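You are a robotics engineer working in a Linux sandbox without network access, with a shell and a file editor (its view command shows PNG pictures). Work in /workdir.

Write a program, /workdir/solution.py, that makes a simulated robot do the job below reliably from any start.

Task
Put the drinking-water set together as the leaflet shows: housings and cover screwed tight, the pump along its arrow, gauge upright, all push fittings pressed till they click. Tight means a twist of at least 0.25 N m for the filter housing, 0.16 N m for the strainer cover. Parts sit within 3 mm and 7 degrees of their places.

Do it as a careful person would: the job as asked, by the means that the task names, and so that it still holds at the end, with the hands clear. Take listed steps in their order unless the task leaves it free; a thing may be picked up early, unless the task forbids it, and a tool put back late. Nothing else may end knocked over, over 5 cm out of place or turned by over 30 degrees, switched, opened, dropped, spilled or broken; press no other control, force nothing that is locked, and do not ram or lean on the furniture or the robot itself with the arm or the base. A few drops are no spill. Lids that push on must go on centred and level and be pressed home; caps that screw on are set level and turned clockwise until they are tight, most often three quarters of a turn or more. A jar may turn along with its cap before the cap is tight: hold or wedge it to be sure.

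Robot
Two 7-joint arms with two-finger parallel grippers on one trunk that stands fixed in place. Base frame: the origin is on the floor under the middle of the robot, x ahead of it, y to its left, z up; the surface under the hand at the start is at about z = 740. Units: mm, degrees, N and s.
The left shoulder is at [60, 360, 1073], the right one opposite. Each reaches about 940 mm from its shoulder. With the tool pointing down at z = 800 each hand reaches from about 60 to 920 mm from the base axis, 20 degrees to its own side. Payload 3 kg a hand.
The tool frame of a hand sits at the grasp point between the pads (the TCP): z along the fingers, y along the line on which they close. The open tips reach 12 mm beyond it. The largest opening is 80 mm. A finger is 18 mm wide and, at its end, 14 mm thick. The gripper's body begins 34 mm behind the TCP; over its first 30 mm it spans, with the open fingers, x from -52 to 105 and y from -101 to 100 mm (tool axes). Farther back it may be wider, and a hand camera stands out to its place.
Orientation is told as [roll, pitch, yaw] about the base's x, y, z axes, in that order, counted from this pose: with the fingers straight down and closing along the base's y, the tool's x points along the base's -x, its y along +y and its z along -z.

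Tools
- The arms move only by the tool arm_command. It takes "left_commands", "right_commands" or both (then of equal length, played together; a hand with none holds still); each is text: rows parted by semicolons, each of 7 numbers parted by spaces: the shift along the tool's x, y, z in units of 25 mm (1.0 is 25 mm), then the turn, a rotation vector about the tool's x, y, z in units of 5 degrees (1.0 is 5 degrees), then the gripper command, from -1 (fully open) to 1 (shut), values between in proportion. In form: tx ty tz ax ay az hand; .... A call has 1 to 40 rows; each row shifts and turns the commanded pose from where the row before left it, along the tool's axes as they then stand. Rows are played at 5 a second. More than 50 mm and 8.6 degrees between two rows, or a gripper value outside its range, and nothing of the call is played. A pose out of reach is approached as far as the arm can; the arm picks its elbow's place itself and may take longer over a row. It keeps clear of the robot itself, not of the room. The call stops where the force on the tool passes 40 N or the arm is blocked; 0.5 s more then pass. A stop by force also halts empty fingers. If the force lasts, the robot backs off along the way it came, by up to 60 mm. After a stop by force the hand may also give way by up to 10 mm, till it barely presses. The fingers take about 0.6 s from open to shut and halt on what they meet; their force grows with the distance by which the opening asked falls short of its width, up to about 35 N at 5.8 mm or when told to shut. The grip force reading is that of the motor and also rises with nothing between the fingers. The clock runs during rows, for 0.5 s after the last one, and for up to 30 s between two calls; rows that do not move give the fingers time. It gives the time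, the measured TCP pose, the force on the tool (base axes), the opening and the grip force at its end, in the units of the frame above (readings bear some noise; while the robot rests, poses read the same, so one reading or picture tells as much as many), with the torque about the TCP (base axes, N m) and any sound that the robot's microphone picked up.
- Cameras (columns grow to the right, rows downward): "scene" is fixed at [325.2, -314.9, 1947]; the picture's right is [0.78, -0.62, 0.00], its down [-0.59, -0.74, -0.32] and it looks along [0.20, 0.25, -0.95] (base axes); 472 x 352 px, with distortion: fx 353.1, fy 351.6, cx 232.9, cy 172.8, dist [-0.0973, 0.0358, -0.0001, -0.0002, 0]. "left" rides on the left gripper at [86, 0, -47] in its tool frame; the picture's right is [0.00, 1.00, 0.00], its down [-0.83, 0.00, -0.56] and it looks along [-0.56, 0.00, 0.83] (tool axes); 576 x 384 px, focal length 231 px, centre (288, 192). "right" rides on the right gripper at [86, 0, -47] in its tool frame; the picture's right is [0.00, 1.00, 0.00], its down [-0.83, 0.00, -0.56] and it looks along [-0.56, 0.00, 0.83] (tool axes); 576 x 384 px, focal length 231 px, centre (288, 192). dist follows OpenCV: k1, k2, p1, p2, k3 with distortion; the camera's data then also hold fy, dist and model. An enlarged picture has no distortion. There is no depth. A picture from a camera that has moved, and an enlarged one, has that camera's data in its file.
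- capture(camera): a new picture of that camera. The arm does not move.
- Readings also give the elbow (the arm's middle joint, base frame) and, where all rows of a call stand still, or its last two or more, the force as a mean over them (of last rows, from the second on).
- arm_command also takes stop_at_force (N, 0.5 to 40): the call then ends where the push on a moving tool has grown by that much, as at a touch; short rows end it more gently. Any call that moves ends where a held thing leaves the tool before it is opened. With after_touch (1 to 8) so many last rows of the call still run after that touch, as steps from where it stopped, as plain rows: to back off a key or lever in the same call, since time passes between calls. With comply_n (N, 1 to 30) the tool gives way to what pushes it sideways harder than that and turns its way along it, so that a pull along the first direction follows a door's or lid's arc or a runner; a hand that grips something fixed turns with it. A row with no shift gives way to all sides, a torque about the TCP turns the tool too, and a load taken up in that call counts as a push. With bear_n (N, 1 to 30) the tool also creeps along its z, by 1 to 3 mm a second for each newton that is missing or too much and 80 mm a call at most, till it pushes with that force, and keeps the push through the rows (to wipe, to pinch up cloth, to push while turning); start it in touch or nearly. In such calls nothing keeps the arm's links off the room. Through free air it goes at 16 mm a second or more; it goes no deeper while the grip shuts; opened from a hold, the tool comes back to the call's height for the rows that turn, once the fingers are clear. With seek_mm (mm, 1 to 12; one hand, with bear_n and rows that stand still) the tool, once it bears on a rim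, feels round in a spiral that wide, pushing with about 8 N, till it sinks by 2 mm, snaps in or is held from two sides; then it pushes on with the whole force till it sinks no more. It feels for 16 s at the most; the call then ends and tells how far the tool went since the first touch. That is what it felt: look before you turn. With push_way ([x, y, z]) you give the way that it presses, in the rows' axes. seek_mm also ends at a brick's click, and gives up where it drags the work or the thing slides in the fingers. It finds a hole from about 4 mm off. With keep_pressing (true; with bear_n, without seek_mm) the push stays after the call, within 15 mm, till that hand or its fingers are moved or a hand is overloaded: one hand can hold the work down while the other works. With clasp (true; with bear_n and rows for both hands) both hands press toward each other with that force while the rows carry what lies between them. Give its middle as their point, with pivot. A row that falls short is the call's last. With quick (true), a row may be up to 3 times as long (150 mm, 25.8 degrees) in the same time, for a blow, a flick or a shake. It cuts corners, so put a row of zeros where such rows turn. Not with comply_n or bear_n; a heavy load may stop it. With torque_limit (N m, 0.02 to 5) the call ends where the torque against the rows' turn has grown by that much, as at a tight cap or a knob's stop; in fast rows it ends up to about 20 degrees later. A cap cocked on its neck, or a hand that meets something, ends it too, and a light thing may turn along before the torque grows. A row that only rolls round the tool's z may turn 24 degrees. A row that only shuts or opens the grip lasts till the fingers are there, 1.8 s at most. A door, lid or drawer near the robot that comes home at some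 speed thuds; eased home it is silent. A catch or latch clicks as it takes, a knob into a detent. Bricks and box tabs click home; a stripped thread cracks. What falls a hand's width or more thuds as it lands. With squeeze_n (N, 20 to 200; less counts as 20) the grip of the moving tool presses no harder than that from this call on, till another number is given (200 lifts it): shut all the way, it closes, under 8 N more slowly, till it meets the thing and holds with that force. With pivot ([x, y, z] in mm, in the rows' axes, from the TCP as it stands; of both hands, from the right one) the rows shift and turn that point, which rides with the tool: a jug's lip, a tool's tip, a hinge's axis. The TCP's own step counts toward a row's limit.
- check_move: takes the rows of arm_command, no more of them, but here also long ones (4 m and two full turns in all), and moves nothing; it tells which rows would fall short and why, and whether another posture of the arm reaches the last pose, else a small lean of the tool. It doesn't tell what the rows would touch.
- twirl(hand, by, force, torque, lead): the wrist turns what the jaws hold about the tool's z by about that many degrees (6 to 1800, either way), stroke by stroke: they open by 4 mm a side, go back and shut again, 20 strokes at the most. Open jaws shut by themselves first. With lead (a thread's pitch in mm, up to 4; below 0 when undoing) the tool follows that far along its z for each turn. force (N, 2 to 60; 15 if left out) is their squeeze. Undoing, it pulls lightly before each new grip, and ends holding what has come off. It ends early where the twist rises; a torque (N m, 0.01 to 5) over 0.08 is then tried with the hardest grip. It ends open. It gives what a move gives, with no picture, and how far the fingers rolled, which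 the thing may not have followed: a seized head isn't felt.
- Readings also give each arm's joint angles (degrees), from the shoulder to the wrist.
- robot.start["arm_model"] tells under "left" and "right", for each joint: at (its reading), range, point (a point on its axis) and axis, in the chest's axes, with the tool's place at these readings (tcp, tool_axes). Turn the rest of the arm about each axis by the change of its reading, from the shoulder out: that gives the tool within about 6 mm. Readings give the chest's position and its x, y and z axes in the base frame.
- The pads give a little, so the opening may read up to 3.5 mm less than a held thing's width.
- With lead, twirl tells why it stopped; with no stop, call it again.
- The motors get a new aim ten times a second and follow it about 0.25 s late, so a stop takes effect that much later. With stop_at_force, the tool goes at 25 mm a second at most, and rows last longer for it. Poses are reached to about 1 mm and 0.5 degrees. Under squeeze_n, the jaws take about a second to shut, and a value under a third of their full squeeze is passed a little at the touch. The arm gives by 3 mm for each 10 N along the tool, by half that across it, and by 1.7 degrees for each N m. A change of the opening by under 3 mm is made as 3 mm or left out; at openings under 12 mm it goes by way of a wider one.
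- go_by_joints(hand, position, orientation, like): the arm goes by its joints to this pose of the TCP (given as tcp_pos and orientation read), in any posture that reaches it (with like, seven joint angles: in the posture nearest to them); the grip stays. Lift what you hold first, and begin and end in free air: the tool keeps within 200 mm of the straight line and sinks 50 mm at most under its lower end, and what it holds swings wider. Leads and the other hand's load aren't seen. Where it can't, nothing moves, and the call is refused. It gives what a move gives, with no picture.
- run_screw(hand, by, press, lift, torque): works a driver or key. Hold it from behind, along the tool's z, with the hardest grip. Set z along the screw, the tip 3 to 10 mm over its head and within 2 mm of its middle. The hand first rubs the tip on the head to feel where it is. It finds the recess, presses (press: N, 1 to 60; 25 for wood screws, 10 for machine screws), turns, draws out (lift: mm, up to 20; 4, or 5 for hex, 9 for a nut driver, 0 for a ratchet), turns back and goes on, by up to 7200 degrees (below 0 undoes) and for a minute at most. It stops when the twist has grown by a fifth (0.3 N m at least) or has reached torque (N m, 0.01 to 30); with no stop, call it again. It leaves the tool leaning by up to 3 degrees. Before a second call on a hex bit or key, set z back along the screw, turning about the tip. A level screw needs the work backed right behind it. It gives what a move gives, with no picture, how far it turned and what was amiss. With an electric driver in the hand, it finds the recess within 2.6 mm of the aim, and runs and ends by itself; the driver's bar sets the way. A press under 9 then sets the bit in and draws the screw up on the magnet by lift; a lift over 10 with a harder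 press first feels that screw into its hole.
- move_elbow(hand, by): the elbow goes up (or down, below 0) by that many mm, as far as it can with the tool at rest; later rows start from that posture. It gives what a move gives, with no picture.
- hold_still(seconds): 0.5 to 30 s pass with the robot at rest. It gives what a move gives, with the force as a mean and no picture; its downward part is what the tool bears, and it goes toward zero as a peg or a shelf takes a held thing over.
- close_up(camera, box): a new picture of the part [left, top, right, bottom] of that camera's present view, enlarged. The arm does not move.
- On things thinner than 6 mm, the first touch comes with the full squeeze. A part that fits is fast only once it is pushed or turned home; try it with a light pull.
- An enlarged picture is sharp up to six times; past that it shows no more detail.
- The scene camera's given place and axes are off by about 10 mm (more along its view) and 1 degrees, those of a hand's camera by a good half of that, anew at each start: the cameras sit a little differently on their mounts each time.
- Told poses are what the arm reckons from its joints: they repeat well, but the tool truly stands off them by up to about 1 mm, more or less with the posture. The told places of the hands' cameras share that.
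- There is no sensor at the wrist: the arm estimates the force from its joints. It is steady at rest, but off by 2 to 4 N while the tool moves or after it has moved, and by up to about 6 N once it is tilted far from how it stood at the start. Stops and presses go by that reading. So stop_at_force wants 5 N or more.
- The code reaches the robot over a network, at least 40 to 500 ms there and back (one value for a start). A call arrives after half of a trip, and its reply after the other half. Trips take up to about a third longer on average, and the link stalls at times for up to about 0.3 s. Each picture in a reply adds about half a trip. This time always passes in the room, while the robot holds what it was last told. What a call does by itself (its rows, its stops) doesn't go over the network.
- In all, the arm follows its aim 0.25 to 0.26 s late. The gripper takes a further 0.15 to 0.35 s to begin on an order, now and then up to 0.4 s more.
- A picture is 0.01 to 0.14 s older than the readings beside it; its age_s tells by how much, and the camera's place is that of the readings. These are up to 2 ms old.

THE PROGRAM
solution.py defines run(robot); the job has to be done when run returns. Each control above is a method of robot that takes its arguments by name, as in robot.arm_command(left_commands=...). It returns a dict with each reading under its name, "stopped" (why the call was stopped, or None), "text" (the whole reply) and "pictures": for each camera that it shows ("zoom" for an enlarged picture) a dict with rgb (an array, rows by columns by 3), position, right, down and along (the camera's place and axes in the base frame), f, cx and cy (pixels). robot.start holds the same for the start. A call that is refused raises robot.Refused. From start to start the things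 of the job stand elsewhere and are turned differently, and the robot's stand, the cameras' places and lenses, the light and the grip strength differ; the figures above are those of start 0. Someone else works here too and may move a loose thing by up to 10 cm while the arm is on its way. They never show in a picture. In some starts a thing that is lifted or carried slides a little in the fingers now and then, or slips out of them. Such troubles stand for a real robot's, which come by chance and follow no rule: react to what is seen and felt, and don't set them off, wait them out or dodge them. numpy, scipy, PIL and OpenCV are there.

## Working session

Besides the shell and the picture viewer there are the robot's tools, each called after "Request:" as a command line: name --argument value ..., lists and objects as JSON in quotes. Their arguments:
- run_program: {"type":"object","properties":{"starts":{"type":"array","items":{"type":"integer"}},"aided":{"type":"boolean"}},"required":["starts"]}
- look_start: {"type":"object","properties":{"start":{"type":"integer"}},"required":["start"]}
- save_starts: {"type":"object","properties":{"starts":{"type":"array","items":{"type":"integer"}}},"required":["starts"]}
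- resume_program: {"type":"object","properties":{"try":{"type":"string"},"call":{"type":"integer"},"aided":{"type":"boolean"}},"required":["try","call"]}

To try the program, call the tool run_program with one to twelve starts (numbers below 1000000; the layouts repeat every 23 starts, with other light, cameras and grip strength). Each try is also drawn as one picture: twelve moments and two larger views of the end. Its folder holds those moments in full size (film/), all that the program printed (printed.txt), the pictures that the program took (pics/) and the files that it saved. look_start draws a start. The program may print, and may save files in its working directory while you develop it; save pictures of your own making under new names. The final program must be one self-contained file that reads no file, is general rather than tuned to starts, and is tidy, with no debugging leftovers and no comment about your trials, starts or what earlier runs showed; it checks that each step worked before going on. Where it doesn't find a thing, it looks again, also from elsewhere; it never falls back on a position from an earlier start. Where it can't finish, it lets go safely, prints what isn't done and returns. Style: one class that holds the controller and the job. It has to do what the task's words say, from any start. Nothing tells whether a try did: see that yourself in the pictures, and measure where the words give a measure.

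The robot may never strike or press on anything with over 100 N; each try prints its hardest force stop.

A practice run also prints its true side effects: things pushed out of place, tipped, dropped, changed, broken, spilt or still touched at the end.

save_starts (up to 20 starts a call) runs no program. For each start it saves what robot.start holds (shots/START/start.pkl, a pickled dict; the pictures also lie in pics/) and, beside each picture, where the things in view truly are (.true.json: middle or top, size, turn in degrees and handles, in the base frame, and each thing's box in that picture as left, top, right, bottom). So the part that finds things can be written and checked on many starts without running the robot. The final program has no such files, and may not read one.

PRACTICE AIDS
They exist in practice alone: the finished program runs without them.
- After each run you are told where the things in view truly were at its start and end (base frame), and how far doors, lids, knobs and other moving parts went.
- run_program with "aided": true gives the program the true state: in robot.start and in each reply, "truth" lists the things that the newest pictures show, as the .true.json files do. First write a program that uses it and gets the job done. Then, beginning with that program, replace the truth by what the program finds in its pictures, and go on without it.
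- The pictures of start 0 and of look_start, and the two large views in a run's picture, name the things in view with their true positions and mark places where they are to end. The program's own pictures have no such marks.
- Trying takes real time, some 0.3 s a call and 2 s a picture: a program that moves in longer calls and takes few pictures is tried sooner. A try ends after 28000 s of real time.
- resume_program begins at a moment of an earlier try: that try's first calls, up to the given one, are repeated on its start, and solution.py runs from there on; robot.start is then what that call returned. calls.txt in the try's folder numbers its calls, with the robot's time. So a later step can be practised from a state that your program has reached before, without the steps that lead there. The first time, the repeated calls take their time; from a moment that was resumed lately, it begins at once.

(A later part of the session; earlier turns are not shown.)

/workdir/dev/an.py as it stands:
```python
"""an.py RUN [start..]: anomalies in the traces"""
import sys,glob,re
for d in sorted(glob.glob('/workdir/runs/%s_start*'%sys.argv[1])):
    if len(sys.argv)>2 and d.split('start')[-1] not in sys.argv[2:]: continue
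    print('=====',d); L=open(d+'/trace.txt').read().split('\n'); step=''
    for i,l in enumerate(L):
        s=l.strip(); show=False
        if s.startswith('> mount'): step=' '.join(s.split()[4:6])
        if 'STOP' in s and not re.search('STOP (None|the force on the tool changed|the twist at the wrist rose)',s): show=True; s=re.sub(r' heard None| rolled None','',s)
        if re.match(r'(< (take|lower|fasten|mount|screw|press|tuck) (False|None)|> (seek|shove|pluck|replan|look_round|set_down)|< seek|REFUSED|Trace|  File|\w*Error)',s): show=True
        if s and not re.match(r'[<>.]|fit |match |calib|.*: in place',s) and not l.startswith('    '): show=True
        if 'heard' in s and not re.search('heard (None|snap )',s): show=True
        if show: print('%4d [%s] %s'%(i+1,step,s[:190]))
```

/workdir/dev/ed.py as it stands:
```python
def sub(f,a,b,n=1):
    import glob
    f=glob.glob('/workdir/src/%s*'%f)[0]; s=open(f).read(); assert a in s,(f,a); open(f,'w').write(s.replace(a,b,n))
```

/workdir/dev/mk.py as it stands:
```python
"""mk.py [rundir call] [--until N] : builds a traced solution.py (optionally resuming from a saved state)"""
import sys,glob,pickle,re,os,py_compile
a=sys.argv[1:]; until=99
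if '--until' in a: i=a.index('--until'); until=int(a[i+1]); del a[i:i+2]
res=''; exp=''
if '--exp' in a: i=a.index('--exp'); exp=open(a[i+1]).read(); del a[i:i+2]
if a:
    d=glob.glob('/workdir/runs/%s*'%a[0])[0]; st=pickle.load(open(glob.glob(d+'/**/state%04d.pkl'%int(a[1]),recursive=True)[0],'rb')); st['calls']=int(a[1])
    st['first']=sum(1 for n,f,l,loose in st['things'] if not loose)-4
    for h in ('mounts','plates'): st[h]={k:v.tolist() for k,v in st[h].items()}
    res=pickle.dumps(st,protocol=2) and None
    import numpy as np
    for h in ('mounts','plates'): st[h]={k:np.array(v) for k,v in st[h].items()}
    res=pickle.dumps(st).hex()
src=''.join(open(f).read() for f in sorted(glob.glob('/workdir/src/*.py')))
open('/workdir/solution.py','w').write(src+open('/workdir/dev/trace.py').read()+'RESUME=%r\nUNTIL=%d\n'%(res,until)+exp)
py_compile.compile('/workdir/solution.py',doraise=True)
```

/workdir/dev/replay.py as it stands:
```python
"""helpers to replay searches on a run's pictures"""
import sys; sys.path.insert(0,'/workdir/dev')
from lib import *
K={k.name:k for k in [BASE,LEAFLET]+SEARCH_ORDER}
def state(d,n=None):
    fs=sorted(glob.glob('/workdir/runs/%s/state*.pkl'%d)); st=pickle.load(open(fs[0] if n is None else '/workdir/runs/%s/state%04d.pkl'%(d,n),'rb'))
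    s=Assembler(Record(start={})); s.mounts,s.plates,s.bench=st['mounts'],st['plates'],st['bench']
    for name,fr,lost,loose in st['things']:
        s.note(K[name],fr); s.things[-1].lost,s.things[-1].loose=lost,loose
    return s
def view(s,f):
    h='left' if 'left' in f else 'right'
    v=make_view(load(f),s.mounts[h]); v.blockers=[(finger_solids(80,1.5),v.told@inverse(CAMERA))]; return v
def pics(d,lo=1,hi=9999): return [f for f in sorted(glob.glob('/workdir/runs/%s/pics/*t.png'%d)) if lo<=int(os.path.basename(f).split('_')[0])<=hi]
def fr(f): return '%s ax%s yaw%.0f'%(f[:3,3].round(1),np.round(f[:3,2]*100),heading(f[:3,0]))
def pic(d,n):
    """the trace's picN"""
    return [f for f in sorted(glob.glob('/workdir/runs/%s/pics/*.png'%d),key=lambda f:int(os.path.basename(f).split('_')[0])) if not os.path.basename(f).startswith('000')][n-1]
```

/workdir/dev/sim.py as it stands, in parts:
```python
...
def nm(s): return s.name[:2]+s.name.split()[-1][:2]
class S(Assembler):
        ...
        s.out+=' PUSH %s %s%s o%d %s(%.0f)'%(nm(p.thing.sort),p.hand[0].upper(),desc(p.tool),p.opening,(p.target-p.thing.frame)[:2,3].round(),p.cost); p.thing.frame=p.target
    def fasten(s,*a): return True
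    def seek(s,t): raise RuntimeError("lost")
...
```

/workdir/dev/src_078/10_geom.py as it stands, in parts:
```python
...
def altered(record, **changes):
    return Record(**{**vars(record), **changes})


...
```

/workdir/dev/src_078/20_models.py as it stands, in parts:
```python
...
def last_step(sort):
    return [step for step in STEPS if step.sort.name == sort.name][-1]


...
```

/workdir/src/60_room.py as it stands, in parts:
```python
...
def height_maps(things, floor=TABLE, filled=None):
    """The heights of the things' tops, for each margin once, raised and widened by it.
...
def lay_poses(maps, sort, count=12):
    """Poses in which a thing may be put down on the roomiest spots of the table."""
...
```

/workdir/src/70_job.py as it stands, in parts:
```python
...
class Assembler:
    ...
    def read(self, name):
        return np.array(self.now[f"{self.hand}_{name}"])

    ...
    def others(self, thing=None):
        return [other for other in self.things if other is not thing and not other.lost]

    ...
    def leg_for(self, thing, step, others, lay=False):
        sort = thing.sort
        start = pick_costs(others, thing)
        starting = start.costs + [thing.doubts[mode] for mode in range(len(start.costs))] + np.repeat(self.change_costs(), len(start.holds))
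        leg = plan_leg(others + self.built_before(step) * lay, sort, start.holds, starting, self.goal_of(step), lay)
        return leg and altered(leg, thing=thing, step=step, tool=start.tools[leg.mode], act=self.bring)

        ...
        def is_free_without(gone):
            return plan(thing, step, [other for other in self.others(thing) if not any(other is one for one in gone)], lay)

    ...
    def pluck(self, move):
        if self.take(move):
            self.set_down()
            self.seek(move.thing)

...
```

```bash
cd /workdir && python3 - <<'E'
import sys; sys.path.insert(0,'dev')
from ed import sub
sub('70','''                asides = (self.leg_for(other, last_step(other.sort), self.others(other), True) for other in self.in_the_way(plan, thing, step, lay))
                move = plan(thing, step, self.others(thing), lay) or next(filter(None, asides), None)
''','''                move = plan(thing, step, self.others(thing), lay) or self.move_aside(plan, thing, step, lay)
''')
sub('70','''    def in_the_way(self, plan, thing, step, lay):
        """The loose neighbours without which a move could be planned: single ones or, if none is enough, all together."""
''','''    def move_aside(self, plan, thing, step, lay):
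        """A carry for a loose neighbour that, alone or with others, keeps a move for a thing from being planned."""
''')
sub('70','''        return ([other for other in near if is_free_without([other])] or near) if is_free_without(near) else []
''','''        if not is_free_without(near):
            return None
        in_the_way = [other for other in near if is_free_without([other])] or near
        return next(filter(None, (self.leg_for(other, last_step(other.sort), self.others(other), True) for other in in_the_way)), None)
''')
E
ls dev/found; export OMP_NUM_THREADS=1 OPENBLAS_NUM_THREADS=1; (python3 dev/sim.py $(ls dev/found | sed 's/.pkl//' | awk 'NR%2==0') > /tmp/s0.txt 2>&1 &) ; python3 dev/sim.py $(ls dev/found | sed 's/.pkl//' | awk 'NR%2==1') > /tmp/s1.txt 2>&1; sleep 20; cat /tmp/s0.txt /tmp/s1.txt | awk '{n=gsub(/\) /,") "); f=gsub(/FAIL/,"FAIL"); p=gsub(/PUSH/,"PUSH"); print $1,$2,"extra",n,"fail",f,"push",p}'
```

```text
1.pkl
10.pkl
100.pkl
101.pkl
102.pkl
103.pkl
104.pkl
105.pkl
106.pkl
107.pkl
108.pkl
109.pkl
11.pkl
110.pkl
111.pkl
112.pkl
113.pkl
114.pkl
115.pkl
116.pkl
117.pkl
118.pkl
119.pkl
12.pkl
120.pkl
121.pkl
122.pkl
123.pkl
124.pkl
125.pkl
126.pkl
127.pkl
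128.pkl
129.pkl
13.pkl
130.pkl
131.pkl
132.pkl
133.pkl
134.pkl
135.pkl
136.pkl
137.pkl
138.pkl
139.pkl
14.pkl
140.pkl
141.pkl
142.pkl
143.pkl
144.pkl
145.pkl
146.pkl
147.pkl
148.pkl
149.pkl
15.pkl
150.pkl
151.pkl
152.pkl
153.pkl
154.pkl
155.pkl
156.pkl
157.pkl
158.pkl
159.pkl
16.pkl
17.pkl
18.pkl
19.pkl
2.pkl
20.pkl
21.pkl
22.pkl
3.pkl
4.pkl
5.pkl
6.pkl
7.pkl
8.pkl
9.pkl
m0.pkl
m1.pkl
m12.pkl
m2.pkl
m41.pkl
m43.pkl
m44.pkl
m45.pkl
m47.pkl
m48.pkl
m49.pkl
m5.pkl
m50.pkl
m51.pkl
m53.pkl
m62.pkl
m64.pkl
m67.pkl
m68.pkl
m7.pkl
m80.pkl
m82.pkl
m85.pkl
m87.pkl
m9.pkl
m90.pkl
m91.pkl
10 32s extra 4 fail 0 push 0
101 32s extra 6 fail 0 push 1
103 16s extra 0 fail 0 push 0
105 18s extra 1 fail 0 push 0
Traceback (most extra 0 fail 0 push 0
File "/workdir/dev/sim.py", extra 0 fail 0 push 0
s.plates={h:dict(F)['base plate'] extra 0 fail 0 push 0
~~~~~~~~~~~~~~~~^^  extra 0 fail 0 push 0
File "/tmp/_built.py", extra 0 fail 0 push 0
self.carry_out(move)  extra 0 fail 0 push 0
~~~~~~~~~~~~~~^^^^^^  extra 0 fail 0 push 0
File "/tmp/_built.py", extra 0 fail 0 push 0
return move.act(move) extra 0 fail 0 push 0
~~~~~~~~^^^^^^  extra 0 fail 0 push 0
File "/tmp/_built.py", extra 0 fail 0 push 0
if self.take(move): extra 0 fail 0 push 0
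~~~~~~~~~^^^^^^  extra 0 fail 0 push 0
File "/tmp/_built.py", extra 0 fail 0 push 0
tool = extra 0 fail 0 push 0
File "/tmp/_built.py", extra 0 fail 0 push 0
self.go(shifted(backed_off(move.tool), 35 extra 0 fail 0 push 0
~~~~~~~^^^^^^^^^^^^^^^^^^^^^^^^^^^^^^^^^^^^^^^^^^^^^^^^^  extra 0 fail 0 push 0
File "/tmp/_built.py", extra 0 fail 0 push 0
openings = extra 0 fail 0 push 0
~~~~~~~~~^^^^^^^^^^^^^^  extra 0 fail 0 push 0
File "/tmp/_built.py", extra 0 fail 0 push 0
return np.array(self.now[f"{self.hand}_{name}"]) extra 0 fail 0 push 0
~~~~~~~~^^^^^^^^^^^^^^^^^^^^^^^  extra 0 fail 0 push 0
KeyError: 'right_grip_width' extra 0 fail 0 push 0
1 43s extra 3 fail 0 push 0
Traceback (most extra 0 fail 0 push 0
File "/workdir/dev/sim.py", extra 0 fail 0 push 0
s.plates={h:dict(F)['base plate'] extra 0 fail 0 push 0
~~~~~~~~~~~~~~~~^^  extra 0 fail 0 push 0
File "/tmp/_built.py", extra 0 fail 0 push 0
self.carry_out(move)  extra 0 fail 0 push 0
~~~~~~~~~~~~~~^^^^^^  extra 0 fail 0 push 0
File "/tmp/_built.py", extra 0 fail 0 push 0
return move.act(move) extra 0 fail 0 push 0
~~~~~~~~^^^^^^  extra 0 fail 0 push 0
File "/tmp/_built.py", extra 0 fail 0 push 0
if self.take(move): extra 0 fail 0 push 0
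~~~~~~~~~^^^^^^  extra 0 fail 0 push 0
File "/tmp/_built.py", extra 0 fail 0 push 0
tool = extra 0 fail 0 push 0
File "/tmp/_built.py", extra 0 fail 0 push 0
self.go(shifted(backed_off(move.tool), 35 extra 0 fail 0 push 0
~~~~~~~^^^^^^^^^^^^^^^^^^^^^^^^^^^^^^^^^^^^^^^^^^^^^^^^^  extra 0 fail 0 push 0
File "/tmp/_built.py", extra 0 fail 0 push 0
openings = extra 0 fail 0 push 0
~~~~~~~~~^^^^^^^^^^^^^^  extra 0 fail 0 push 0
File "/tmp/_built.py", extra 0 fail 0 push 0
return np.array(self.now[f"{self.hand}_{name}"]) extra 0 fail 0 push 0
~~~~~~~~^^^^^^^^^^^^^^^^^^^^^^^  extra 0 fail 0 push 0
KeyError: 'right_grip_width' extra 0 fail 0 push 0
```

```bash
cd /workdir && python3 - <<'E'
s=open('dev/sim.py').read()
s=s.replace("    def fasten(s,*a)","""    def pluck(s,m):
        s.out+=' PLUCK %s(%.0f)'%(nm(m.thing.sort),m.cost); th=m.thing
        th.frame=lay_poses(height_maps(s.others(th)),altered(th.sort,rests=[th.frame[:3,:3]],spins=1))[0]
    def fasten(s,*a)""")
open('dev/sim.py','w').write(s)
E
export OMP_NUM_THREADS=1 OPENBLAS_NUM_THREADS=1; (python3 dev/sim.py m0 $(seq 2 2 22) > /tmp/s0.txt 2>&1 &) ; python3 dev/sim.py $(seq 1 2 22) > /tmp/s1.txt 2>&1; sleep 45; cat /tmp/s0.txt /tmp/s1.txt | sed 's/[a-z]*:[RL][0-9a-z]*>[0-9a-z]*([0-9]*)\.//g; s/  */ /g' | cut -c1-250
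```

```text
Traceback (most recent call last):
 File "/workdir/dev/sim.py", line 21, in <module>
 for name,f in F: s.note(K[name],f)
 ^^^^^^
ValueError: too many values to unpack (expected 2)
1 43s || fiho:L0>0(9) skew11 fiho:R11hr>11hr(16) lipi:R0>0(8) blta:R0>0(8)
3 42s blta:R0>0(10) stme:R30h>30h(8) || skew17 fiho:R33hr>23h(19) stco:R0>0(7) lipi:R0>0(8)
5 25s lipi:R18h>18h(13) || fiho:R0>0(9) lipi:R0>0(10) 
7 48s || fiho:L15r>0(10) fiho:R29hr>25h(15) gaga:R0>0(16)
9 43s || fiho:R0>0(8) fiho:R0>0(8) blta:R18h>18h(8) skew8 grta:R2>2(13)
11 22s || fiho:L0>0(8) fiho:R0>0(8) stco:L0>15h(10) blta:R18h>18h(8)
13 21s pupu:R15h>15h(8) || fiho:R0>0(9) fiho:R0>0(8)
15 38s skew25 fiho:L39hr>39hr(20) || fiho:L25h>25h(11) lipi:R0>0(9) blta:R8h>8h(11)
17 28s || blta:R18h>18h(7) 
19 37s || seri:L0>0(22) fiho:R0>0(7) blta:R0>0(12) FAIL grtaFalse
21 60s stco:L25l>25l(13) || fiho:R0>0(8) skew7 fiho:L21hr>12h(16) skew5 blta:R7l>8h(12) 
```

```bash
cd /workdir && export OMP_NUM_THREADS=1 OPENBLAS_NUM_THREADS=1; cat dev/margin.py; cat dev/margin2.py; (python3 dev/margin.py 0 > /tmp/m0.txt 2>&1 &) ; timeout 570 python3 dev/margin.py 1 > /tmp/m1.txt 2>&1; tail -3 /tmp/m1.txt | cut -c1-200
```

```text
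"""margin.py [starts]: the survey's searches on stored pictures; true hits' (share, score) and the best false hits with everything set aside"""
import sys; sys.path.insert(0,'/workdir/dev')
from replay import *
S=pickle.load(open('/workdir/dev/set.pkl','rb')); res={}
for n in [int(a) for a in sys.argv[2:]] or sorted(S)[int(sys.argv[1])::2]:
    e=S[n]; s=Assembler(Record(start={})); s.mounts,s.plates,s.bench=e['mounts'],e['plates'],e['bench']
    for a,b in e['things'][:2]: s.note(K[a],b)
    V=s.prepare([view(s,f) for f in e['files']]); out=[]
    for sort in SEARCH_ORDER:
        h=match(V,sort,sort.rests[:1+sort.shape.clear],sort.level,s.bench)
        fr_=[b for a,b in e['things'] if a==sort.name]
        d=[norm(carry(b,sort.shape.middle)-carry(h.frame,sort.shape.middle)) for b in fr_] if h else [99]
        out.append(('true' if min(d)<8 else 'MISS',sort.name,h.share if h else 0,h.score if h else 0,bool(h and h.sure),h and h.frame))
        set_aside(V,sort.solids,fr_[np.argmin(d)])
    for sort in {k.name:k for k in SEARCH_ORDER if k.holds}.values():
        h=match(V,sort,sort.rests,TABLE,s.bench)
        if h: out.append(('false',sort.name,h.share,h.score,h.sure,h.frame))
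    pickle.dump(out,open('/workdir/dev/found/m%d.pkl'%n,'wb'))
    print(n,[(o[0],o[1],round(o[2],2),round(o[3],2),o[5][:3,3].round() if o[5] is not None else None) for o in out if o[0]=='MISS' or (o[0]=='false')==o[4]],flush=True)
import pickle,glob,numpy as np
R={}
for f in glob.glob('/workdir/dev/found/m*.pkl'):
    for o in pickle.load(open(f,'rb')): R.setdefault((o[1],o[0]),[]).append((o[2]+1.5*o[3],o[2],o[3],int(f.split('/m')[-1][:-4])))
for k in sorted(R):
    r=sorted(R[k],reverse=k[1]=='false'); print('%-18s %-5s n%-3d'%(*k,len(r)),'  '.join('%.2f/%.2f(%d)'%x[1:] for x in r[:4]), ' score %s %.2f'%(('max',max(x[2] for x in r)) if k[1]=='false' else ('min',min(x[2] for x in r))))
80 [('MISS', 'orange cartridge', 0, 0, None)]
85 []
90 []
```

```bash
cd /workdir && sleep 30; cat /tmp/m0.txt /tmp/m1.txt | grep -v '\[\]$' | cut -c1-250; wc -l /tmp/m0.txt /tmp/m1.txt; python3 dev/margin2.py
```

```text
87 [('true', 'strainer mesh', np.float64(0.25), np.float64(0.4), array([503.,  99., 741.]))]
5 [('false', 'gauge', np.float64(0.59), np.float64(0.33), array([ 859., -224.,  779.])), ('false', 'strainer mesh', np.float64(0.4), np.float64(0.32), array([821., -68., 751.]))]
9 [('false', 'strainer mesh', np.float64(0.37), np.float64(0.43), array([ 435., -535.,  740.]))]
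51 [('false', 'gauge', np.float64(0.69), np.float64(0.33), array([ 858., -224.,  779.])), ('false', 'strainer mesh', np.float64(0.56), np.float64(0.31), array([822., -68., 751.]))]
67 [('false', 'strainer mesh', np.float64(0.39), np.float64(0.34), array([ 734., -370.,  751.]))]
80 [('MISS', 'orange cartridge', 0, 0, None)]
 14 /tmp/m0.txt
 13 /tmp/m1.txt
 27 total
black cartridge    false n1   0.47/0.23(80)  score max 0.23
black cartridge    true  n27  0.63/0.57(49)  0.71/0.60(0)  0.69/0.66(50)  0.80/0.59(85)  score min 0.57
blue hose tail     true  n27  0.32/0.42(49)  0.25/0.51(50)  0.34/0.47(48)  0.51/0.41(43)  score min 0.41
board              true  n27  0.95/0.60(1)  0.93/0.62(49)  0.94/0.63(62)  0.91/0.65(48)  score min 0.60
filter housing     false n12  0.38/0.40(47)  0.34/0.34(91)  0.40/0.30(1)  0.32/0.32(82)  score max 0.40
filter housing     true  n81  0.56/0.29(80)  0.52/0.36(82)  0.62/0.31(85)  0.57/0.35(2)  score min 0.24
gauge              false n27  0.72/0.31(90)  0.69/0.33(51)  0.71/0.28(44)  0.59/0.33(5)  score max 0.33
gauge              true  n27  0.35/0.43(1)  0.37/0.45(85)  0.39/0.45(49)  0.44/0.41(48)  score min 0.41
green hose tail    true  n27  0.39/0.42(0)  0.51/0.36(64)  0.52/0.37(87)  0.49/0.41(48)  score min 0.36
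link pipe          false n1   0.20/0.10(87)  score max 0.10
link pipe          true  n54  0.42/0.39(48)  0.45/0.42(49)  0.45/0.43(87)  0.40/0.46(43)  score min 0.39
orange cartridge   MISS  n1   0.00/0.00(80)  score min 0.00
orange cartridge   false n1   0.14/0.29(5)  score max 0.29
orange cartridge   true  n26  0.40/0.59(48)  0.39/0.69(49)  0.45/0.67(68)  0.40/0.72(1)  score min 0.59
pump               false n1   0.29/0.14(80)  score max 0.14
pump               true  n27  0.39/0.43(1)  0.43/0.41(49)  0.43/0.47(68)  0.41/0.49(44)  score min 0.41
rack               true  n27  0.29/0.47(49)  0.28/0.53(47)  0.35/0.54(2)  0.31/0.58(80)  score min 0.47
seal ring          true  n81  0.43/0.56(68)  0.52/0.54(44)  0.47/0.58(45)  0.52/0.55(12)  score min 0.52
strainer cover     false n15  0.67/0.10(85)  0.67/0.11(67)  0.67/0.09(43)  0.56/0.12(41)  score max 0.18
strainer cover     true  n27  0.84/0.29(5)  0.82/0.33(87)  0.89/0.28(44)  0.88/0.29(85)  score min 0.28
strainer mesh      false n27  0.93/0.30(91)  0.87/0.30(45)  0.69/0.30(62)  0.75/0.25(53)  score max 0.43
strainer mesh      true  n27  0.25/0.40(87)  0.75/0.49(43)  0.81/0.50(48)  0.80/0.52(80)  score min 0.40
white cartridge    false n1   0.26/0.12(87)  score max 0.12
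white cartridge    true  n27  0.40/0.50(85)  0.51/0.47(48)  0.43/0.54(87)  0.51/0.51(50)  score min 0.47
```

```bash
cd /workdir && python3 dev/mk.py
```

```text
(no output)
```

Request:
run_program --starts '[120,121,122,124,127,135,136,160]'

```text
start 120: the program ran to its end; ended at 1832 s after 852 calls; force stops 0; side effects: none; picture: runs/079_start120/film.png
truly, at the start (base frame, mm): seal ring middle [567.0, 483.0, 750.0], turned -97.0 degrees; white cartridge middle [473.0, 324.0, 775.0], turned -73.0 degrees; seal ring middle [657.0, 472.0, 750.0], turned -97.0 degrees; black cartridge middle [498.0, 3.0, 775.0], turned -108.0 degrees; seal ring middle [746.0, 461.0, 750.0], turned -97.0 degrees; orange cartridge middle [493.0, 210.0, 775.0], turned -170.0 degrees; strainer mesh middle [848.0, 364.0, 757.0], turned 148.0 degrees; filter housing middle [686.0, -338.0, 768.0], turned -147.0 degrees; filter housing middle [752.0, -422.0, 768.0], turned -11.0 degrees; filter housing middle [846.0, 428.0, 768.0], turned 6.0 degrees; strainer cover middle [708.0, 305.0, 760.0], turned 28.0 degrees; water pump middle [445.0, -165.0, 765.0], turned 101.0 degrees; link pipe middle [820.0, -55.0, 748.0], turned 89.0 degrees; blue hose tail middle [515.0, -64.0, 749.0], turned 8.0 degrees; link pipe middle [755.0, -202.0, 748.0], turned -88.0 degrees; green hose tail middle [479.0, -440.0, 749.0], turned -6.0 degrees
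truly, at the end (base frame, mm): seal ring middle [712.0, 50.0, 766.0], turned -172.0 degrees; white cartridge middle [713.0, 138.0, 819.0], turned -78.0 degrees; seal ring middle [712.0, -39.0, 766.0], turned -157.0 degrees; black cartridge middle [712.0, 50.0, 819.0], turned -94.0 degrees; seal ring middle [712.0, 138.0, 766.0], turned -148.0 degrees; orange cartridge middle [713.0, -38.0, 819.0], turned 70.0 degrees; strainer mesh middle [625.0, 188.0, 795.0], turned -135.0 degrees; filter housing middle [712.0, 50.0, 821.0], turned -137.0 degrees; filter housing middle [712.0, 138.0, 821.0], turned 68.0 degrees; filter housing middle [712.0, -38.0, 821.0], turned -166.0 degrees; strainer cover middle [625.0, 187.0, 792.0], turned 76.0 degrees; water pump middle [625.0, 50.0, 789.0], turned -90.0 degrees; link pipe middle [625.0, 105.0, 820.0], turned 90.0 degrees; blue hose tail middle [712.0, 202.0, 794.0], turned -16.0 degrees; link pipe middle [625.0, -6.0, 820.0], turned 90.0 degrees; green hose tail middle [712.0, -102.0, 794.0], turned -169.0 degrees
the set is together
cpu 99 calls 852

start 121: the program ran to its end; ended at 1097 s after 569 calls; force stops 0; side effects: none; picture: runs/079_start121/film.png
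truly, at the start (base frame, mm): seal ring middle [586.0, 433.0, 750.0], turned -105.0 degrees; white cartridge middle [947.0, 375.0, 775.0], turned -104.0 degrees; seal ring middle [673.0, 409.0, 750.0], turned -105.0 degrees; black cartridge middle [550.0, 22.0, 775.0], turned -155.0 degrees; seal ring middle [760.0, 386.0, 750.0], turned -105.0 degrees; orange cartridge middle [606.0, 311.0, 775.0], turned 165.0 degrees; strainer mesh middle [758.0, 237.0, 757.0], turned 131.0 degrees; filter housing middle [875.0, 75.0, 768.0], turned -86.0 degrees; filter housing middle [804.0, -265.0, 768.0], turned 75.0 degrees; filter housing middle [835.0, 302.0, 768.0], turned 5.0 degrees; strainer cover middle [425.0, 178.0, 760.0], turned -83.0 degrees; water pump middle [456.0, -301.0, 765.0], turned 152.0 degrees; link pipe middle [496.0, -388.0, 748.0], turned -7.0 degrees; blue hose tail middle [724.0, -392.0, 749.0], turned -69.0 degrees; link pipe middle [470.0, -127.0, 748.0], turned 168.0 degrees; green hose tail middle [508.0, -52.0, 749.0], turned -29.0 degrees
truly, at the end (base frame, mm): seal ring middle [763.0, -89.0, 766.0], turned 62.0 degrees; white cartridge middle [762.0, 88.0, 819.0], turned -59.0 degrees; seal ring middle [763.0, 0.0, 766.0], turned -155.0 degrees; black cartridge middle [762.0, 0.0, 819.0], turned 135.0 degrees; seal ring middle [761.0, 87.0, 766.0], turned -146.0 degrees; orange cartridge middle [763.0, -88.0, 819.0], turned 51.0 degrees; strainer mesh middle [758.0, 237.0, 757.0], turned 131.0 degrees; filter housing middle [762.0, 88.0, 821.0], turned 60.0 degrees; filter housing middle [762.0, 0.0, 821.0], turned -122.0 degrees; filter housing middle [762.0, -88.0, 821.0], turned -167.0 degrees; strainer cover middle [425.0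, 178.0, 760.0], turned -83.0 degrees; water pump middle [456.0, -301.0, 765.0], turned 152.0 degrees; link pipe middle [496.0, -388.0, 748.0], turned -7.0 degrees; blue hose tail middle [724.0, -392.0, 749.0], turned -69.0 degrees; link pipe middle [470.0, -127.0, 748.0], turned 168.0 degrees; green hose tail middle [508.0, -52.0, 749.0], turned -29.0 degrees
looking for the seal ring
looking for the seal ring
looking for the strainer mesh
stopped: there is no way to fetch the strainer mesh
not done: strainer mesh, strainer cover, pump, link pipe, link pipe, blue hose tail, green hose tail, gauge
cpu 172 calls 569

start 122: the program ran to its end; ended at 1415 s after 769 calls; force stops 0; side effects: none; picture: runs/079_start122/film.png
truly, at the start (base frame, mm): seal ring middle [583.0, 380.0, 750.0], turned -86.0 degrees; white cartridge middle [812.0, 218.0, 775.0], turned 4.0 degrees; seal ring middle [673.0, 386.0, 750.0], turned -86.0 degrees; black cartridge middle [408.0, 178.0, 775.0], turned -37.0 degrees; seal ring middle [763.0, 393.0, 750.0], turned -86.0 degrees; orange cartridge middle [493.0, 114.0, 775.0], turned 14.0 degrees; strainer mesh middle [815.0, 163.0, 757.0], turned 46.0 degrees; filter housing middle [915.0, -297.0, 768.0], turned -8.0 degrees; filter housing middle [767.0, -554.0, 768.0], turned -91.0 degrees; filter housing middle [872.0, 422.0, 768.0], turned 113.0 degrees; strainer cover middle [729.0, 209.0, 760.0], turned -118.0 degrees; water pump middle [757.0, -299.0, 765.0], turned -123.0 degrees; link pipe middle [500.0, -68.0, 748.0], turned 81.0 degrees; green hose tail middle [829.0, -446.0, 749.0], turned -102.0 degrees; pressure gauge middle [657.0, -260.0, 760.0], turned -156.0 degrees; seal rest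 middle [673.0, 386.0, 744.0], turned -86.0 degrees
truly, at the end (base frame, mm): seal ring middle [711.0, -138.0, 766.0], turned 70.0 degrees; white cartridge middle [712.0, 38.0, 819.0], turned -32.0 degrees; seal ring middle [711.0, 38.0, 766.0], turned -168.0 degrees; black cartridge middle [712.0, -50.0, 819.0], turned 174.0 degrees; seal ring middle [712.0, -50.0, 766.0], turned -158.0 degrees; orange cartridge middle [713.0, -138.0, 819.0], turned -135.0 degrees; strainer mesh middle [625.0, 87.0, 795.0], turned 9.0 degrees; filter housing middle [712.0, -138.0, 821.0], turned -61.0 degrees; filter housing middle [712.0, 38.0, 821.0], turned -137.0 degrees; filter housing middle [712.0, -50.0, 821.0], turned -173.0 degrees; strainer cover middle [625.0, 87.0, 792.0], turned 91.0 degrees; water pump middle [625.0, -50.0, 789.0], turned -90.0 degrees; link pipe middle [625.0, 5.0, 820.0], turned 90.0 degrees; blue hose tail middle [712.0, 102.0, 794.0], turned -23.0 degrees; link pipe middle [625.0, -106.0, 820.0], turned 90.0 degrees; green hose tail middle [712.0, -202.0, 794.0], turned -164.0 degrees
the set is together
cpu 110 calls 769

start 124: the program ran to its end; ended at 1384 s after 781 calls; force stops 0; side effects: none; picture: runs/079_start124/film.png
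truly, at the start (base frame, mm): seal ring middle [502.0, 344.0, 750.0], turned -84.0 degrees; white cartridge middle [823.0, 114.0, 775.0], turned 50.0 degrees; seal ring middle [592.0, 353.0, 750.0], turned -84.0 degrees; black cartridge middle [448.0, 420.0, 775.0], turned -97.0 degrees; seal ring middle [681.0, 362.0, 750.0], turned -84.0 degrees; orange cartridge middle [642.0, 187.0, 775.0], turned 45.0 degrees; strainer mesh middle [531.0, 11.0, 757.0], turned -178.0 degrees; filter housing middle [795.0, -279.0, 768.0], turned -1.0 degrees; filter housing middle [731.0, -467.0, 768.0], turned -26.0 degrees; filter housing middle [851.0, 257.0, 768.0], turned -47.0 degrees; strainer cover middle [862.0, 380.0, 760.0], turned 101.0 degrees; water pump middle [809.0, -133.0, 765.0], turned 105.0 degrees; link pipe middle [458.0, -538.0, 748.0], turned -13.0 degrees; blue hose tail middle [364.0, -390.0, 749.0], turned 106.0 degrees; link pipe middle [442.0, -180.0, 748.0], turned -105.0 degrees; green hose tail middle [730.0, -243.0, 749.0], turned -104.0 degrees
truly, at the end (base frame, mm): seal ring middle [712.0, -51.0, 766.0], turned -159.0 degrees; white cartridge middle [713.0, 38.0, 819.0], turned 90.0 degrees; seal ring middle [712.0, -139.0, 766.0], turned 52.0 degrees; black cartridge middle [713.0, -50.0, 819.0], turned 106.0 degrees; seal ring middle [712.0, 37.0, 766.0], turned -171.0 degrees; orange cartridge middle [712.0, -138.0, 819.0], turned -105.0 degrees; strainer mesh middle [625.0, 88.0, 795.0], turned -147.0 degrees; filter housing middle [712.0, -138.0, 821.0], turned -79.0 degrees; filter housing middle [712.0, -50.0, 821.0], turned -61.0 degrees; filter housing middle [712.0, 38.0, 821.0], turned -137.0 degrees; strainer cover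 middle [625.0, 87.0, 792.0], turned 64.0 degrees; water pump middle [625.0, -50.0, 789.0], turned -90.0 degrees; link pipe middle [625.0, 5.0, 820.0], turned 90.0 degrees; blue hose tail middle [712.0, 102.0, 794.0], turned -24.0 degrees; link pipe middle [625.0, -106.0, 820.0], turned 90.0 degrees; green hose tail middle [712.0, -202.0, 794.0], turned -121.0 degrees
looking for the green hose tail
the set is together
cpu 100 calls 781

start 127: the program ran to its end; ended at 1637 s after 824 calls; force stops 0; side effects: none; picture: runs/079_start127/film.png
truly, at the start (base frame, mm): seal ring middle [638.0, 411.0, 750.0], turned -99.0 degrees; white cartridge middle [595.0, 205.0, 775.0], turned -51.0 degrees; seal ring middle [727.0, 397.0, 750.0], turned -99.0 degrees; black cartridge middle [469.0, 139.0, 775.0], turned 102.0 degrees; seal ring middle [816.0, 383.0, 750.0], turned -99.0 degrees; orange cartridge middle [454.0, 13.0, 775.0], turned -32.0 degrees; strainer mesh middle [656.0, 301.0, 757.0], turned 11.0 degrees; filter housing middle [827.0, -300.0, 792.0], turned -85.0 degrees; filter housing middle [817.0, -200.0, 768.0], turned 43.0 degrees; filter housing middle [816.0, 48.0, 768.0], turned 98.0 degrees; strainer cover middle [509.0, -63.0, 760.0], turned 140.0 degrees; water pump middle [800.0, -468.0, 765.0], turned 175.0 degrees; link pipe middle [461.0, -162.0, 748.0], turned 19.0 degrees; blue hose tail middle [659.0, -440.0, 749.0], turned -172.0 degrees; link pipe middle [709.0, -351.0, 748.0], turned 166.0 degrees; green hose tail middle [703.0, -284.0, 749.0], turned -79.0 degrees
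truly, at the end (base frame, mm): seal ring middle [713.0, -50.0, 766.0], turned 142.0 degrees; white cartridge middle [713.0, 38.0, 819.0], turned -43.0 degrees; seal ring middle [712.0, -139.0, 766.0], turned 61.0 degrees; black cartridge middle [712.0, -50.0, 819.0], turned -11.0 degrees; seal ring middle [711.0, 38.0, 766.0], turned -157.0 degrees; orange cartridge middle [712.0, -138.0, 819.0], turned -168.0 degrees; strainer mesh middle [624.0, 87.0, 795.0], turned -3.0 degrees; filter housing middle [712.0, 38.0, 821.0], turned -58.0 degrees; filter housing middle [712.0, -138.0, 821.0], turned -76.0 degrees; filter housing middle [712.0, -50.0, 821.0], turned -52.0 degrees; strainer cover middle [625.0, 87.0, 792.0], turned 91.0 degrees; water pump middle [625.0, -50.0, 789.0], turned -90.0 degrees; link pipe middle [625.0, 5.0, 820.0], turned 90.0 degrees; blue hose tail middle [712.0, 102.0, 794.0], turned 24.0 degrees; link pipe middle [625.0, -106.0, 820.0], turned 90.0 degrees; green hose tail middle [712.0, -202.0, 794.0], turned -163.0 degrees
the set is together
cpu 82 calls 824

start 135: the program ran to its end; ended at 1650 s after 879 calls; force stops 2, the hardest at 40 N; side effects: none; picture: runs/079_start135/film.png
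truly, at the start (base frame, mm): seal ring middle [598.0, 443.0, 750.0], turned -99.0 degrees; white cartridge middle [840.0, 258.0, 775.0], turned -34.0 degrees; seal ring middle [687.0, 430.0, 750.0], turned -99.0 degrees; black cartridge middle [531.0, 292.0, 775.0], turned 115.0 degrees; seal ring middle [776.0, 416.0, 750.0], turned -99.0 degrees; orange cartridge middle [854.0, 123.0, 775.0], turned -101.0 degrees; strainer mesh middle [405.0, 347.0, 757.0], turned -16.0 degrees; filter housing middle [446.0, -282.0, 768.0], turned 140.0 degrees; filter housing middle [812.0, -47.0, 768.0], turned -118.0 degrees; filter housing middle [644.0, 547.0, 768.0], turned 179.0 degrees; strainer cover middle [472.0, 218.0, 760.0], turned 164.0 degrees; water pump middle [744.0, -244.0, 765.0], turned 8.0 degrees; link pipe middle [437.0, -55.0, 748.0], turned -5.0 degrees; blue hose tail middle [656.0, -224.0, 749.0], turned -90.0 degrees; link pipe middle [884.0, -401.0, 748.0], turned 149.0 degrees; green hose tail middle [487.0, -126.0, 749.0], turned -177.0 degrees
truly, at the end (base frame, mm): seal ring middle [713.0, 0.0, 766.0], turned 146.0 degrees; white cartridge middle [712.0, 88.0, 819.0], turned 1.0 degrees; seal ring middle [713.0, 88.0, 766.0], turned -153.0 degrees; black cartridge middle [713.0, -1.0, 819.0], turned -2.0 degrees; seal ring middle [711.0, -89.0, 766.0], turned -158.0 degrees; orange cartridge middle [712.0, -88.0, 819.0], turned -104.0 degrees; strainer mesh middle [626.0, 137.0, 795.0], turned -121.0 degrees; filter housing middle [712.0, -88.0, 821.0], turned -77.0 degrees; filter housing middle [712.0, 88.0, 821.0], turned -132.0 degrees; filter housing middle [712.0, 0.0, 821.0], turned -138.0 degrees; strainer cover middle [625.0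, 137.0, 792.0], turned 92.0 degrees; water pump middle [625.0, 0.0, 789.0], turned -90.0 degrees; link pipe middle [625.0, 55.0, 820.0], turned 90.0 degrees; blue hose tail middle [712.0, 152.0, 794.0], turned -6.0 degrees; link pipe middle [625.0, -56.0, 820.0], turned 90.0 degrees; green hose tail middle [712.0, -152.0, 794.0], turned -158.0 degrees
the set is together
cpu 86 calls 879

start 136: the program ran to its end; ended at 1730 s after 866 calls; force stops 0; side effects: none; picture: runs/079_start136/film.png
truly, at the start (base frame, mm): seal ring middle [566.0, 323.0, 750.0], turned -94.0 degrees; white cartridge middle [467.0, 44.0, 775.0], turned 52.0 degrees; seal ring middle [656.0, 316.0, 750.0], turned -94.0 degrees; black cartridge middle [796.0, 79.0, 775.0], turned 82.0 degrees; seal ring middle [746.0, 309.0, 750.0], turned -94.0 degrees; orange cartridge middle [797.0, 190.0, 775.0], turned 73.0 degrees; strainer mesh middle [589.0, 165.0, 757.0], turned -54.0 degrees; filter housing middle [839.0, -347.0, 768.0], turned -78.0 degrees; filter housing middle [659.0, -557.0, 768.0], turned -21.0 degrees; filter housing middle [896.0, 262.0, 768.0], turned -141.0 degrees; strainer cover middle [787.0, -33.0, 760.0], turned 11.0 degrees; water pump middle [732.0, -343.0, 765.0], turned -137.0 degrees; link pipe middle [465.0, -116.0, 748.0], turned 9.0 degrees; blue hose tail middle [553.0, -83.0, 749.0], turned -32.0 degrees; green hose tail middle [746.0, -462.0, 749.0], turned 159.0 degrees; pressure gauge middle [875.0, -463.0, 760.0], turned 152.0 degrees
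truly, at the end (base frame, mm): seal ring middle [712.0, -51.0, 766.0], turned 132.0 degrees; white cartridge middle [711.0, 38.0, 819.0], turned 57.0 degrees; seal ring middle [711.0, -137.0, 766.0], turned 73.0 degrees; black cartridge middle [713.0, -50.0, 819.0], turned 36.0 degrees; seal ring middle [712.0, 37.0, 766.0], turned -174.0 degrees; orange cartridge middle [712.0, -138.0, 819.0], turned 2.0 degrees; strainer mesh middle [626.0, 87.0, 795.0], turned -39.0 degrees; filter housing middle [712.0, -50.0, 821.0], turned -50.0 degrees; filter housing middle [712.0, 38.0, 821.0], turned -138.0 degrees; filter housing middle [712.0, -138.0, 821.0], turned -41.0 degrees; strainer cover middle [625.0, 87.0, 792.0], turned 94.0 degrees; water pump middle [625.0, -50.0, 789.0], turned -90.0 degrees; link pipe middle [625.0, -105.0, 820.0], turned 90.0 degrees; blue hose tail middle [712.0, 102.0, 794.0], turned -15.0 degrees; link pipe middle [625.0, 5.0, 820.0], turned 90.0 degrees; green hose tail middle [712.0, -202.0, 794.0], turned 178.0 degrees
the set is together
cpu 158 calls 866

start 160: the program ran to its end; ended at 1545 s after 818 calls; force stops 1, the hardest at 62 N; side effects: none; picture: runs/079_start160/film.png
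truly, at the start (base frame, mm): seal ring middle [569.0, 282.0, 750.0], turned -99.0 degrees; white cartridge middle [591.0, 69.0, 775.0], turned -102.0 degrees; seal ring middle [658.0, 268.0, 750.0], turned -99.0 degrees; black cartridge middle [657.0, 352.0, 775.0], turned 21.0 degrees; seal ring middle [747.0, 254.0, 750.0], turned -99.0 degrees; orange cartridge middle [535.0, -104.0, 775.0], turned -86.0 degrees; strainer mesh middle [581.0, -25.0, 757.0], turned 2.0 degrees; filter housing middle [773.0, -496.0, 768.0], turned -104.0 degrees; filter housing middle [953.0, -495.0, 768.0], turned 12.0 degrees; filter housing middle [920.0, 216.0, 768.0], turned -176.0 degrees; strainer cover middle [875.0, -72.0, 760.0], turned 7.0 degrees; water pump middle [833.0, -392.0, 765.0], turned 37.0 degrees; link pipe middle [854.0, -225.0, 748.0], turned -64.0 degrees; blue hose tail middle [416.0, -404.0, 749.0], turned 67.0 degrees; link pipe middle [617.0, -313.0, 748.0], turned -78.0 degrees; green hose tail middle [491.0, -454.0, 749.0], turned -144.0 degrees
truly, at the end (base frame, mm): seal ring middle [762.0, -239.0, 766.0], turned 164.0 degrees; white cartridge middle [762.0, -63.0, 819.0], turned 131.0 degrees; seal ring middle [762.0, -151.0, 766.0], turned 56.0 degrees; black cartridge middle [762.0, -151.0, 819.0], turned -154.0 degrees; seal ring middle [763.0, -62.0, 766.0], turned 59.0 degrees; orange cartridge middle [762.0, -238.0, 819.0], turned -87.0 degrees; strainer mesh middle [675.0, -14.0, 795.0], turned 1.0 degrees; filter housing middle [762.0, -150.0, 821.0], turned -119.0 degrees; filter housing middle [762.0, -62.0, 821.0], turned -121.0 degrees; filter housing middle [762.0, -238.0, 821.0], turned -98.0 degrees; strainer cover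 middle [675.0, -13.0, 792.0], turned 112.0 degrees; water pump middle [675.0, -150.0, 789.0], turned -90.0 degrees; link pipe middle [675.0, -95.0, 820.0], turned 90.0 degrees; blue hose tail middle [416.0, -404.0, 749.0], turned 67.0 degrees; link pipe middle [732.0, -257.0, 772.0], turned 124.0 degrees; green hose tail middle [491.0, -454.0, 749.0], turned -144.0 degrees
looking for the link pipe
looking for the link pipe
stopped: there is no way to fetch the link pipe
not done: link pipe, blue hose tail, green hose tail, gauge
cpu 491 calls 818
```

```bash
cd /workdir; python3 dev/an.py 079 121 135 160 | cut -c1-220; grep -n "match strainer mesh\|leaflet \[\|strainer mesh \[" runs/079_start121/trace.txt | cut -c1-160
```

```text
===== /workdir/runs/079_start121
  57 [] REFUSED go_by_joints it found no way there; nothing moved
  63 [] > replan_held t=108 c=50 grip off [-1.5 -0.3  4.9] [ 0.7 -1.9 -0.6]
 112 [2 seal] > seek t=199 c=113 seal ring
 113 [2 seal] looking for the seal ring
 114 [2 seal] > look_round t=199 c=113 [672.7 408.8 740. ]
 120 [2 seal] < seek False [677.1 418.  747.5] ax[  0.   0. 100.] yaw10
 121 [2 seal] < take False [677.1 418.  747.5] ax[  0.   0. 100.] yaw10 w 79.6
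 132 [2 seal] > shove t=260 c=139 seal ring left 0 open 80 by [-19.7  -3.6   0. ]
 134 [2 seal] > seek t=285 c=148 seal ring
 135 [2 seal] looking for the seal ring
 136 [2 seal] > look_round t=285 c=148 [657.4 414.4 740. ]
 142 [2 seal] < seek False [669.4 408.5 747.6] ax[  0.  -0. 100.] yaw-6
 169 [3 white] > replan_held t=345 c=194 grip off [-1.6 -0.1 13. ] [-0.1 -3.5 -0.1]
 176 [3 white] < lower False off [ 0.  -0.7 18.8] F [-1.6  0.   1.6]
 181 [3 white] . arm_command {'bear_n': 8, 'seek_mm': 4, 'push_way': [-0.6717205893229901, 0.0025858906124325565, 0.7408000830516388]} c=212 t=366.8 tcp [761.1  87.4 852.3] F [-2.  -0.1  3.2] w 32.6 STOP i
 198 [4 black] < lower False off [ 0.3  0.4 13.9] F [-0.5 -1.4  2.1]
 205 [4 black] < lower False off [-3.7 -3.3 11.5] F [-1.   0.3  0.9]
 212 [4 black] < lower False off [-4.2 -1.   8.8] F [0.4 1.  0.3]
 213 [4 black] > replan_held t=452 c=259 grip off [ 1.2 -0.5  2.1] [-0.2  1.3 -0.1]
 217 [4 black] > replan_held t=461 c=263 grip off [-0.4  0.1  8. ] [-0.2 -0.1 -0.1]
 328 [8 filter] REFUSED go_by_joints it found no way there; nothing moved
 353 [9 strainer] > seek t=1030 c=531 strainer mesh
 354 [9 strainer] looking for the strainer mesh
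 356 [9 strainer] > look_round t=1054 c=547 [ 925.7 -329.9  751.6]
 359 [9 strainer] < seek True None
 360 [9 strainer] stopped: there is no way to fetch the strainer mesh
 361 [9 strainer] not done: strainer mesh, strainer cover, pump, link pipe, link pipe, blue hose tail, green hose tail, gauge
 362 [9 strainer] cpu 172 calls 569
===== /workdir/runs/079_start135
 128 [2 seal] . arm_command {} c=166 t=277.5 tcp [713.4  -1.2 781. ] F [ 1.2  0.6 -0.4] w 53.8 STOP the force on the tool passed its limit at 40 N (
 364 [11 pump] . arm_command {'stop_at_force': 20} c=635 t=1261.8 tcp [624.6  -0.1 810.3] F [-1.  -0.7  0.9] w 1.0 STOP the force on the tool passed its limit at 40 N (
 394 [13 link] REFUSED go_by_joints it found no way there; nothing moved
 491 [16 gauge] the set is together
 492 [16 gauge] cpu 86 calls 879
===== /workdir/runs/079_start160
 185 [6 filter] REFUSED go_by_joints it found no way there; nothing moved
 192 [6 filter] . arm_command {'stop_at_force': 7} c=259 t=404.5 tcp [761.2 -63.3 863.8] F [ 2.8 -0.3 -0.4] w 54.6 STOP the force on the tool passed its limit at 62 N (
 303 [9 strainer] > replan_held t=865 c=481 grip off [-1.3 -0.4 -0.5] [0.1 5.1 0. ]
 412 [13 link] < lower False off [-0.2 -0.   9.7] F [-2.9  2.6 -1.1]
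 417 [13 link] . arm_command {'bear_n': 8, 'seek_mm': 4, 'push_way': [-0.8270805742745618, -0.004905040549872548, 0.5620619754394218]} c=698 t=1252.0 tcp [ 665.  -205.2  834.9] F [-0.9  3.5 -3.7] w 0.0 STO
 423 [13 link] < press False
 424 [13 link] > seek t=1273 c=713 link pipe
 425 [13 link] looking for the link pipe
 426 [13 link] > look_round t=1273 c=713 [ 675.3 -205.2  740. ]
 428 [13 link] > look_round t=1280 c=719 [1010.6 -688.6  779. ]
 432 [13 link] > look_round t=1336 c=753 [ 328.2 -842.8  779. ]
 434 [13 link] > look_round t=1347 c=758 [ 675.3 -205.2  740. ]
 438 [13 link] < seek False [ 749.2 -246.2  771.4] ax[-83. -56.   2.] yaw159
 439 [13 link] < fasten None [ 73.8 -40.6 -28.4]
 440 [13 link] > seek t=1361 c=764 link pipe
 441 [13 link] looking for the link pipe
 442 [13 link] > look_round t=1361 c=764 [ 749.2 -246.2  740. ]
 445 [13 link] > look_round t=1419 c=782 [ 812.  -847.8  779. ]
 448 [13 link] > look_round t=1450 c=801 [ 328.3 -842.9  779. ]
 450 [13 link] > look_round t=1459 c=806 [ 749.2 -246.2  740. ]
 454 [13 link] > look_round t=1473 c=812 [ 658.9 -103.7  802.6]
 458 [13 link] < seek True [ 749.2 -246.2  771.4] ax[-83. -56.   2.] yaw159
 459 [13 link] stopped: there is no way to fetch the link pipe
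 460 [13 link] not done: link pipe, blue hose tail, green hose tail, gauge
 461 [13 link] cpu 491 calls 818
18:  match strainer mesh None
19:  match strainer mesh 0.34 0.21 False [762.9 221.6 751.5] ax[15. 99.  0.] yaw80
26:    leaflet [959.2  57.7 740.3] ax[50. -4. 87.] yaw-4
355:    match strainer mesh 0.49 0.22 False [ 925.7 -329.9  751.6] ax[62. 79.  0.] yaw52
357:    match strainer mesh 0.23 0.23 False [757.7 223.9 751.7] ax[44. 90. -0.] yaw-116
358:    match strainer mesh 0.37 0.25 False [ 933.1 -337.9  752.2] ax[  3. 100.  -0.] yaw-95
```

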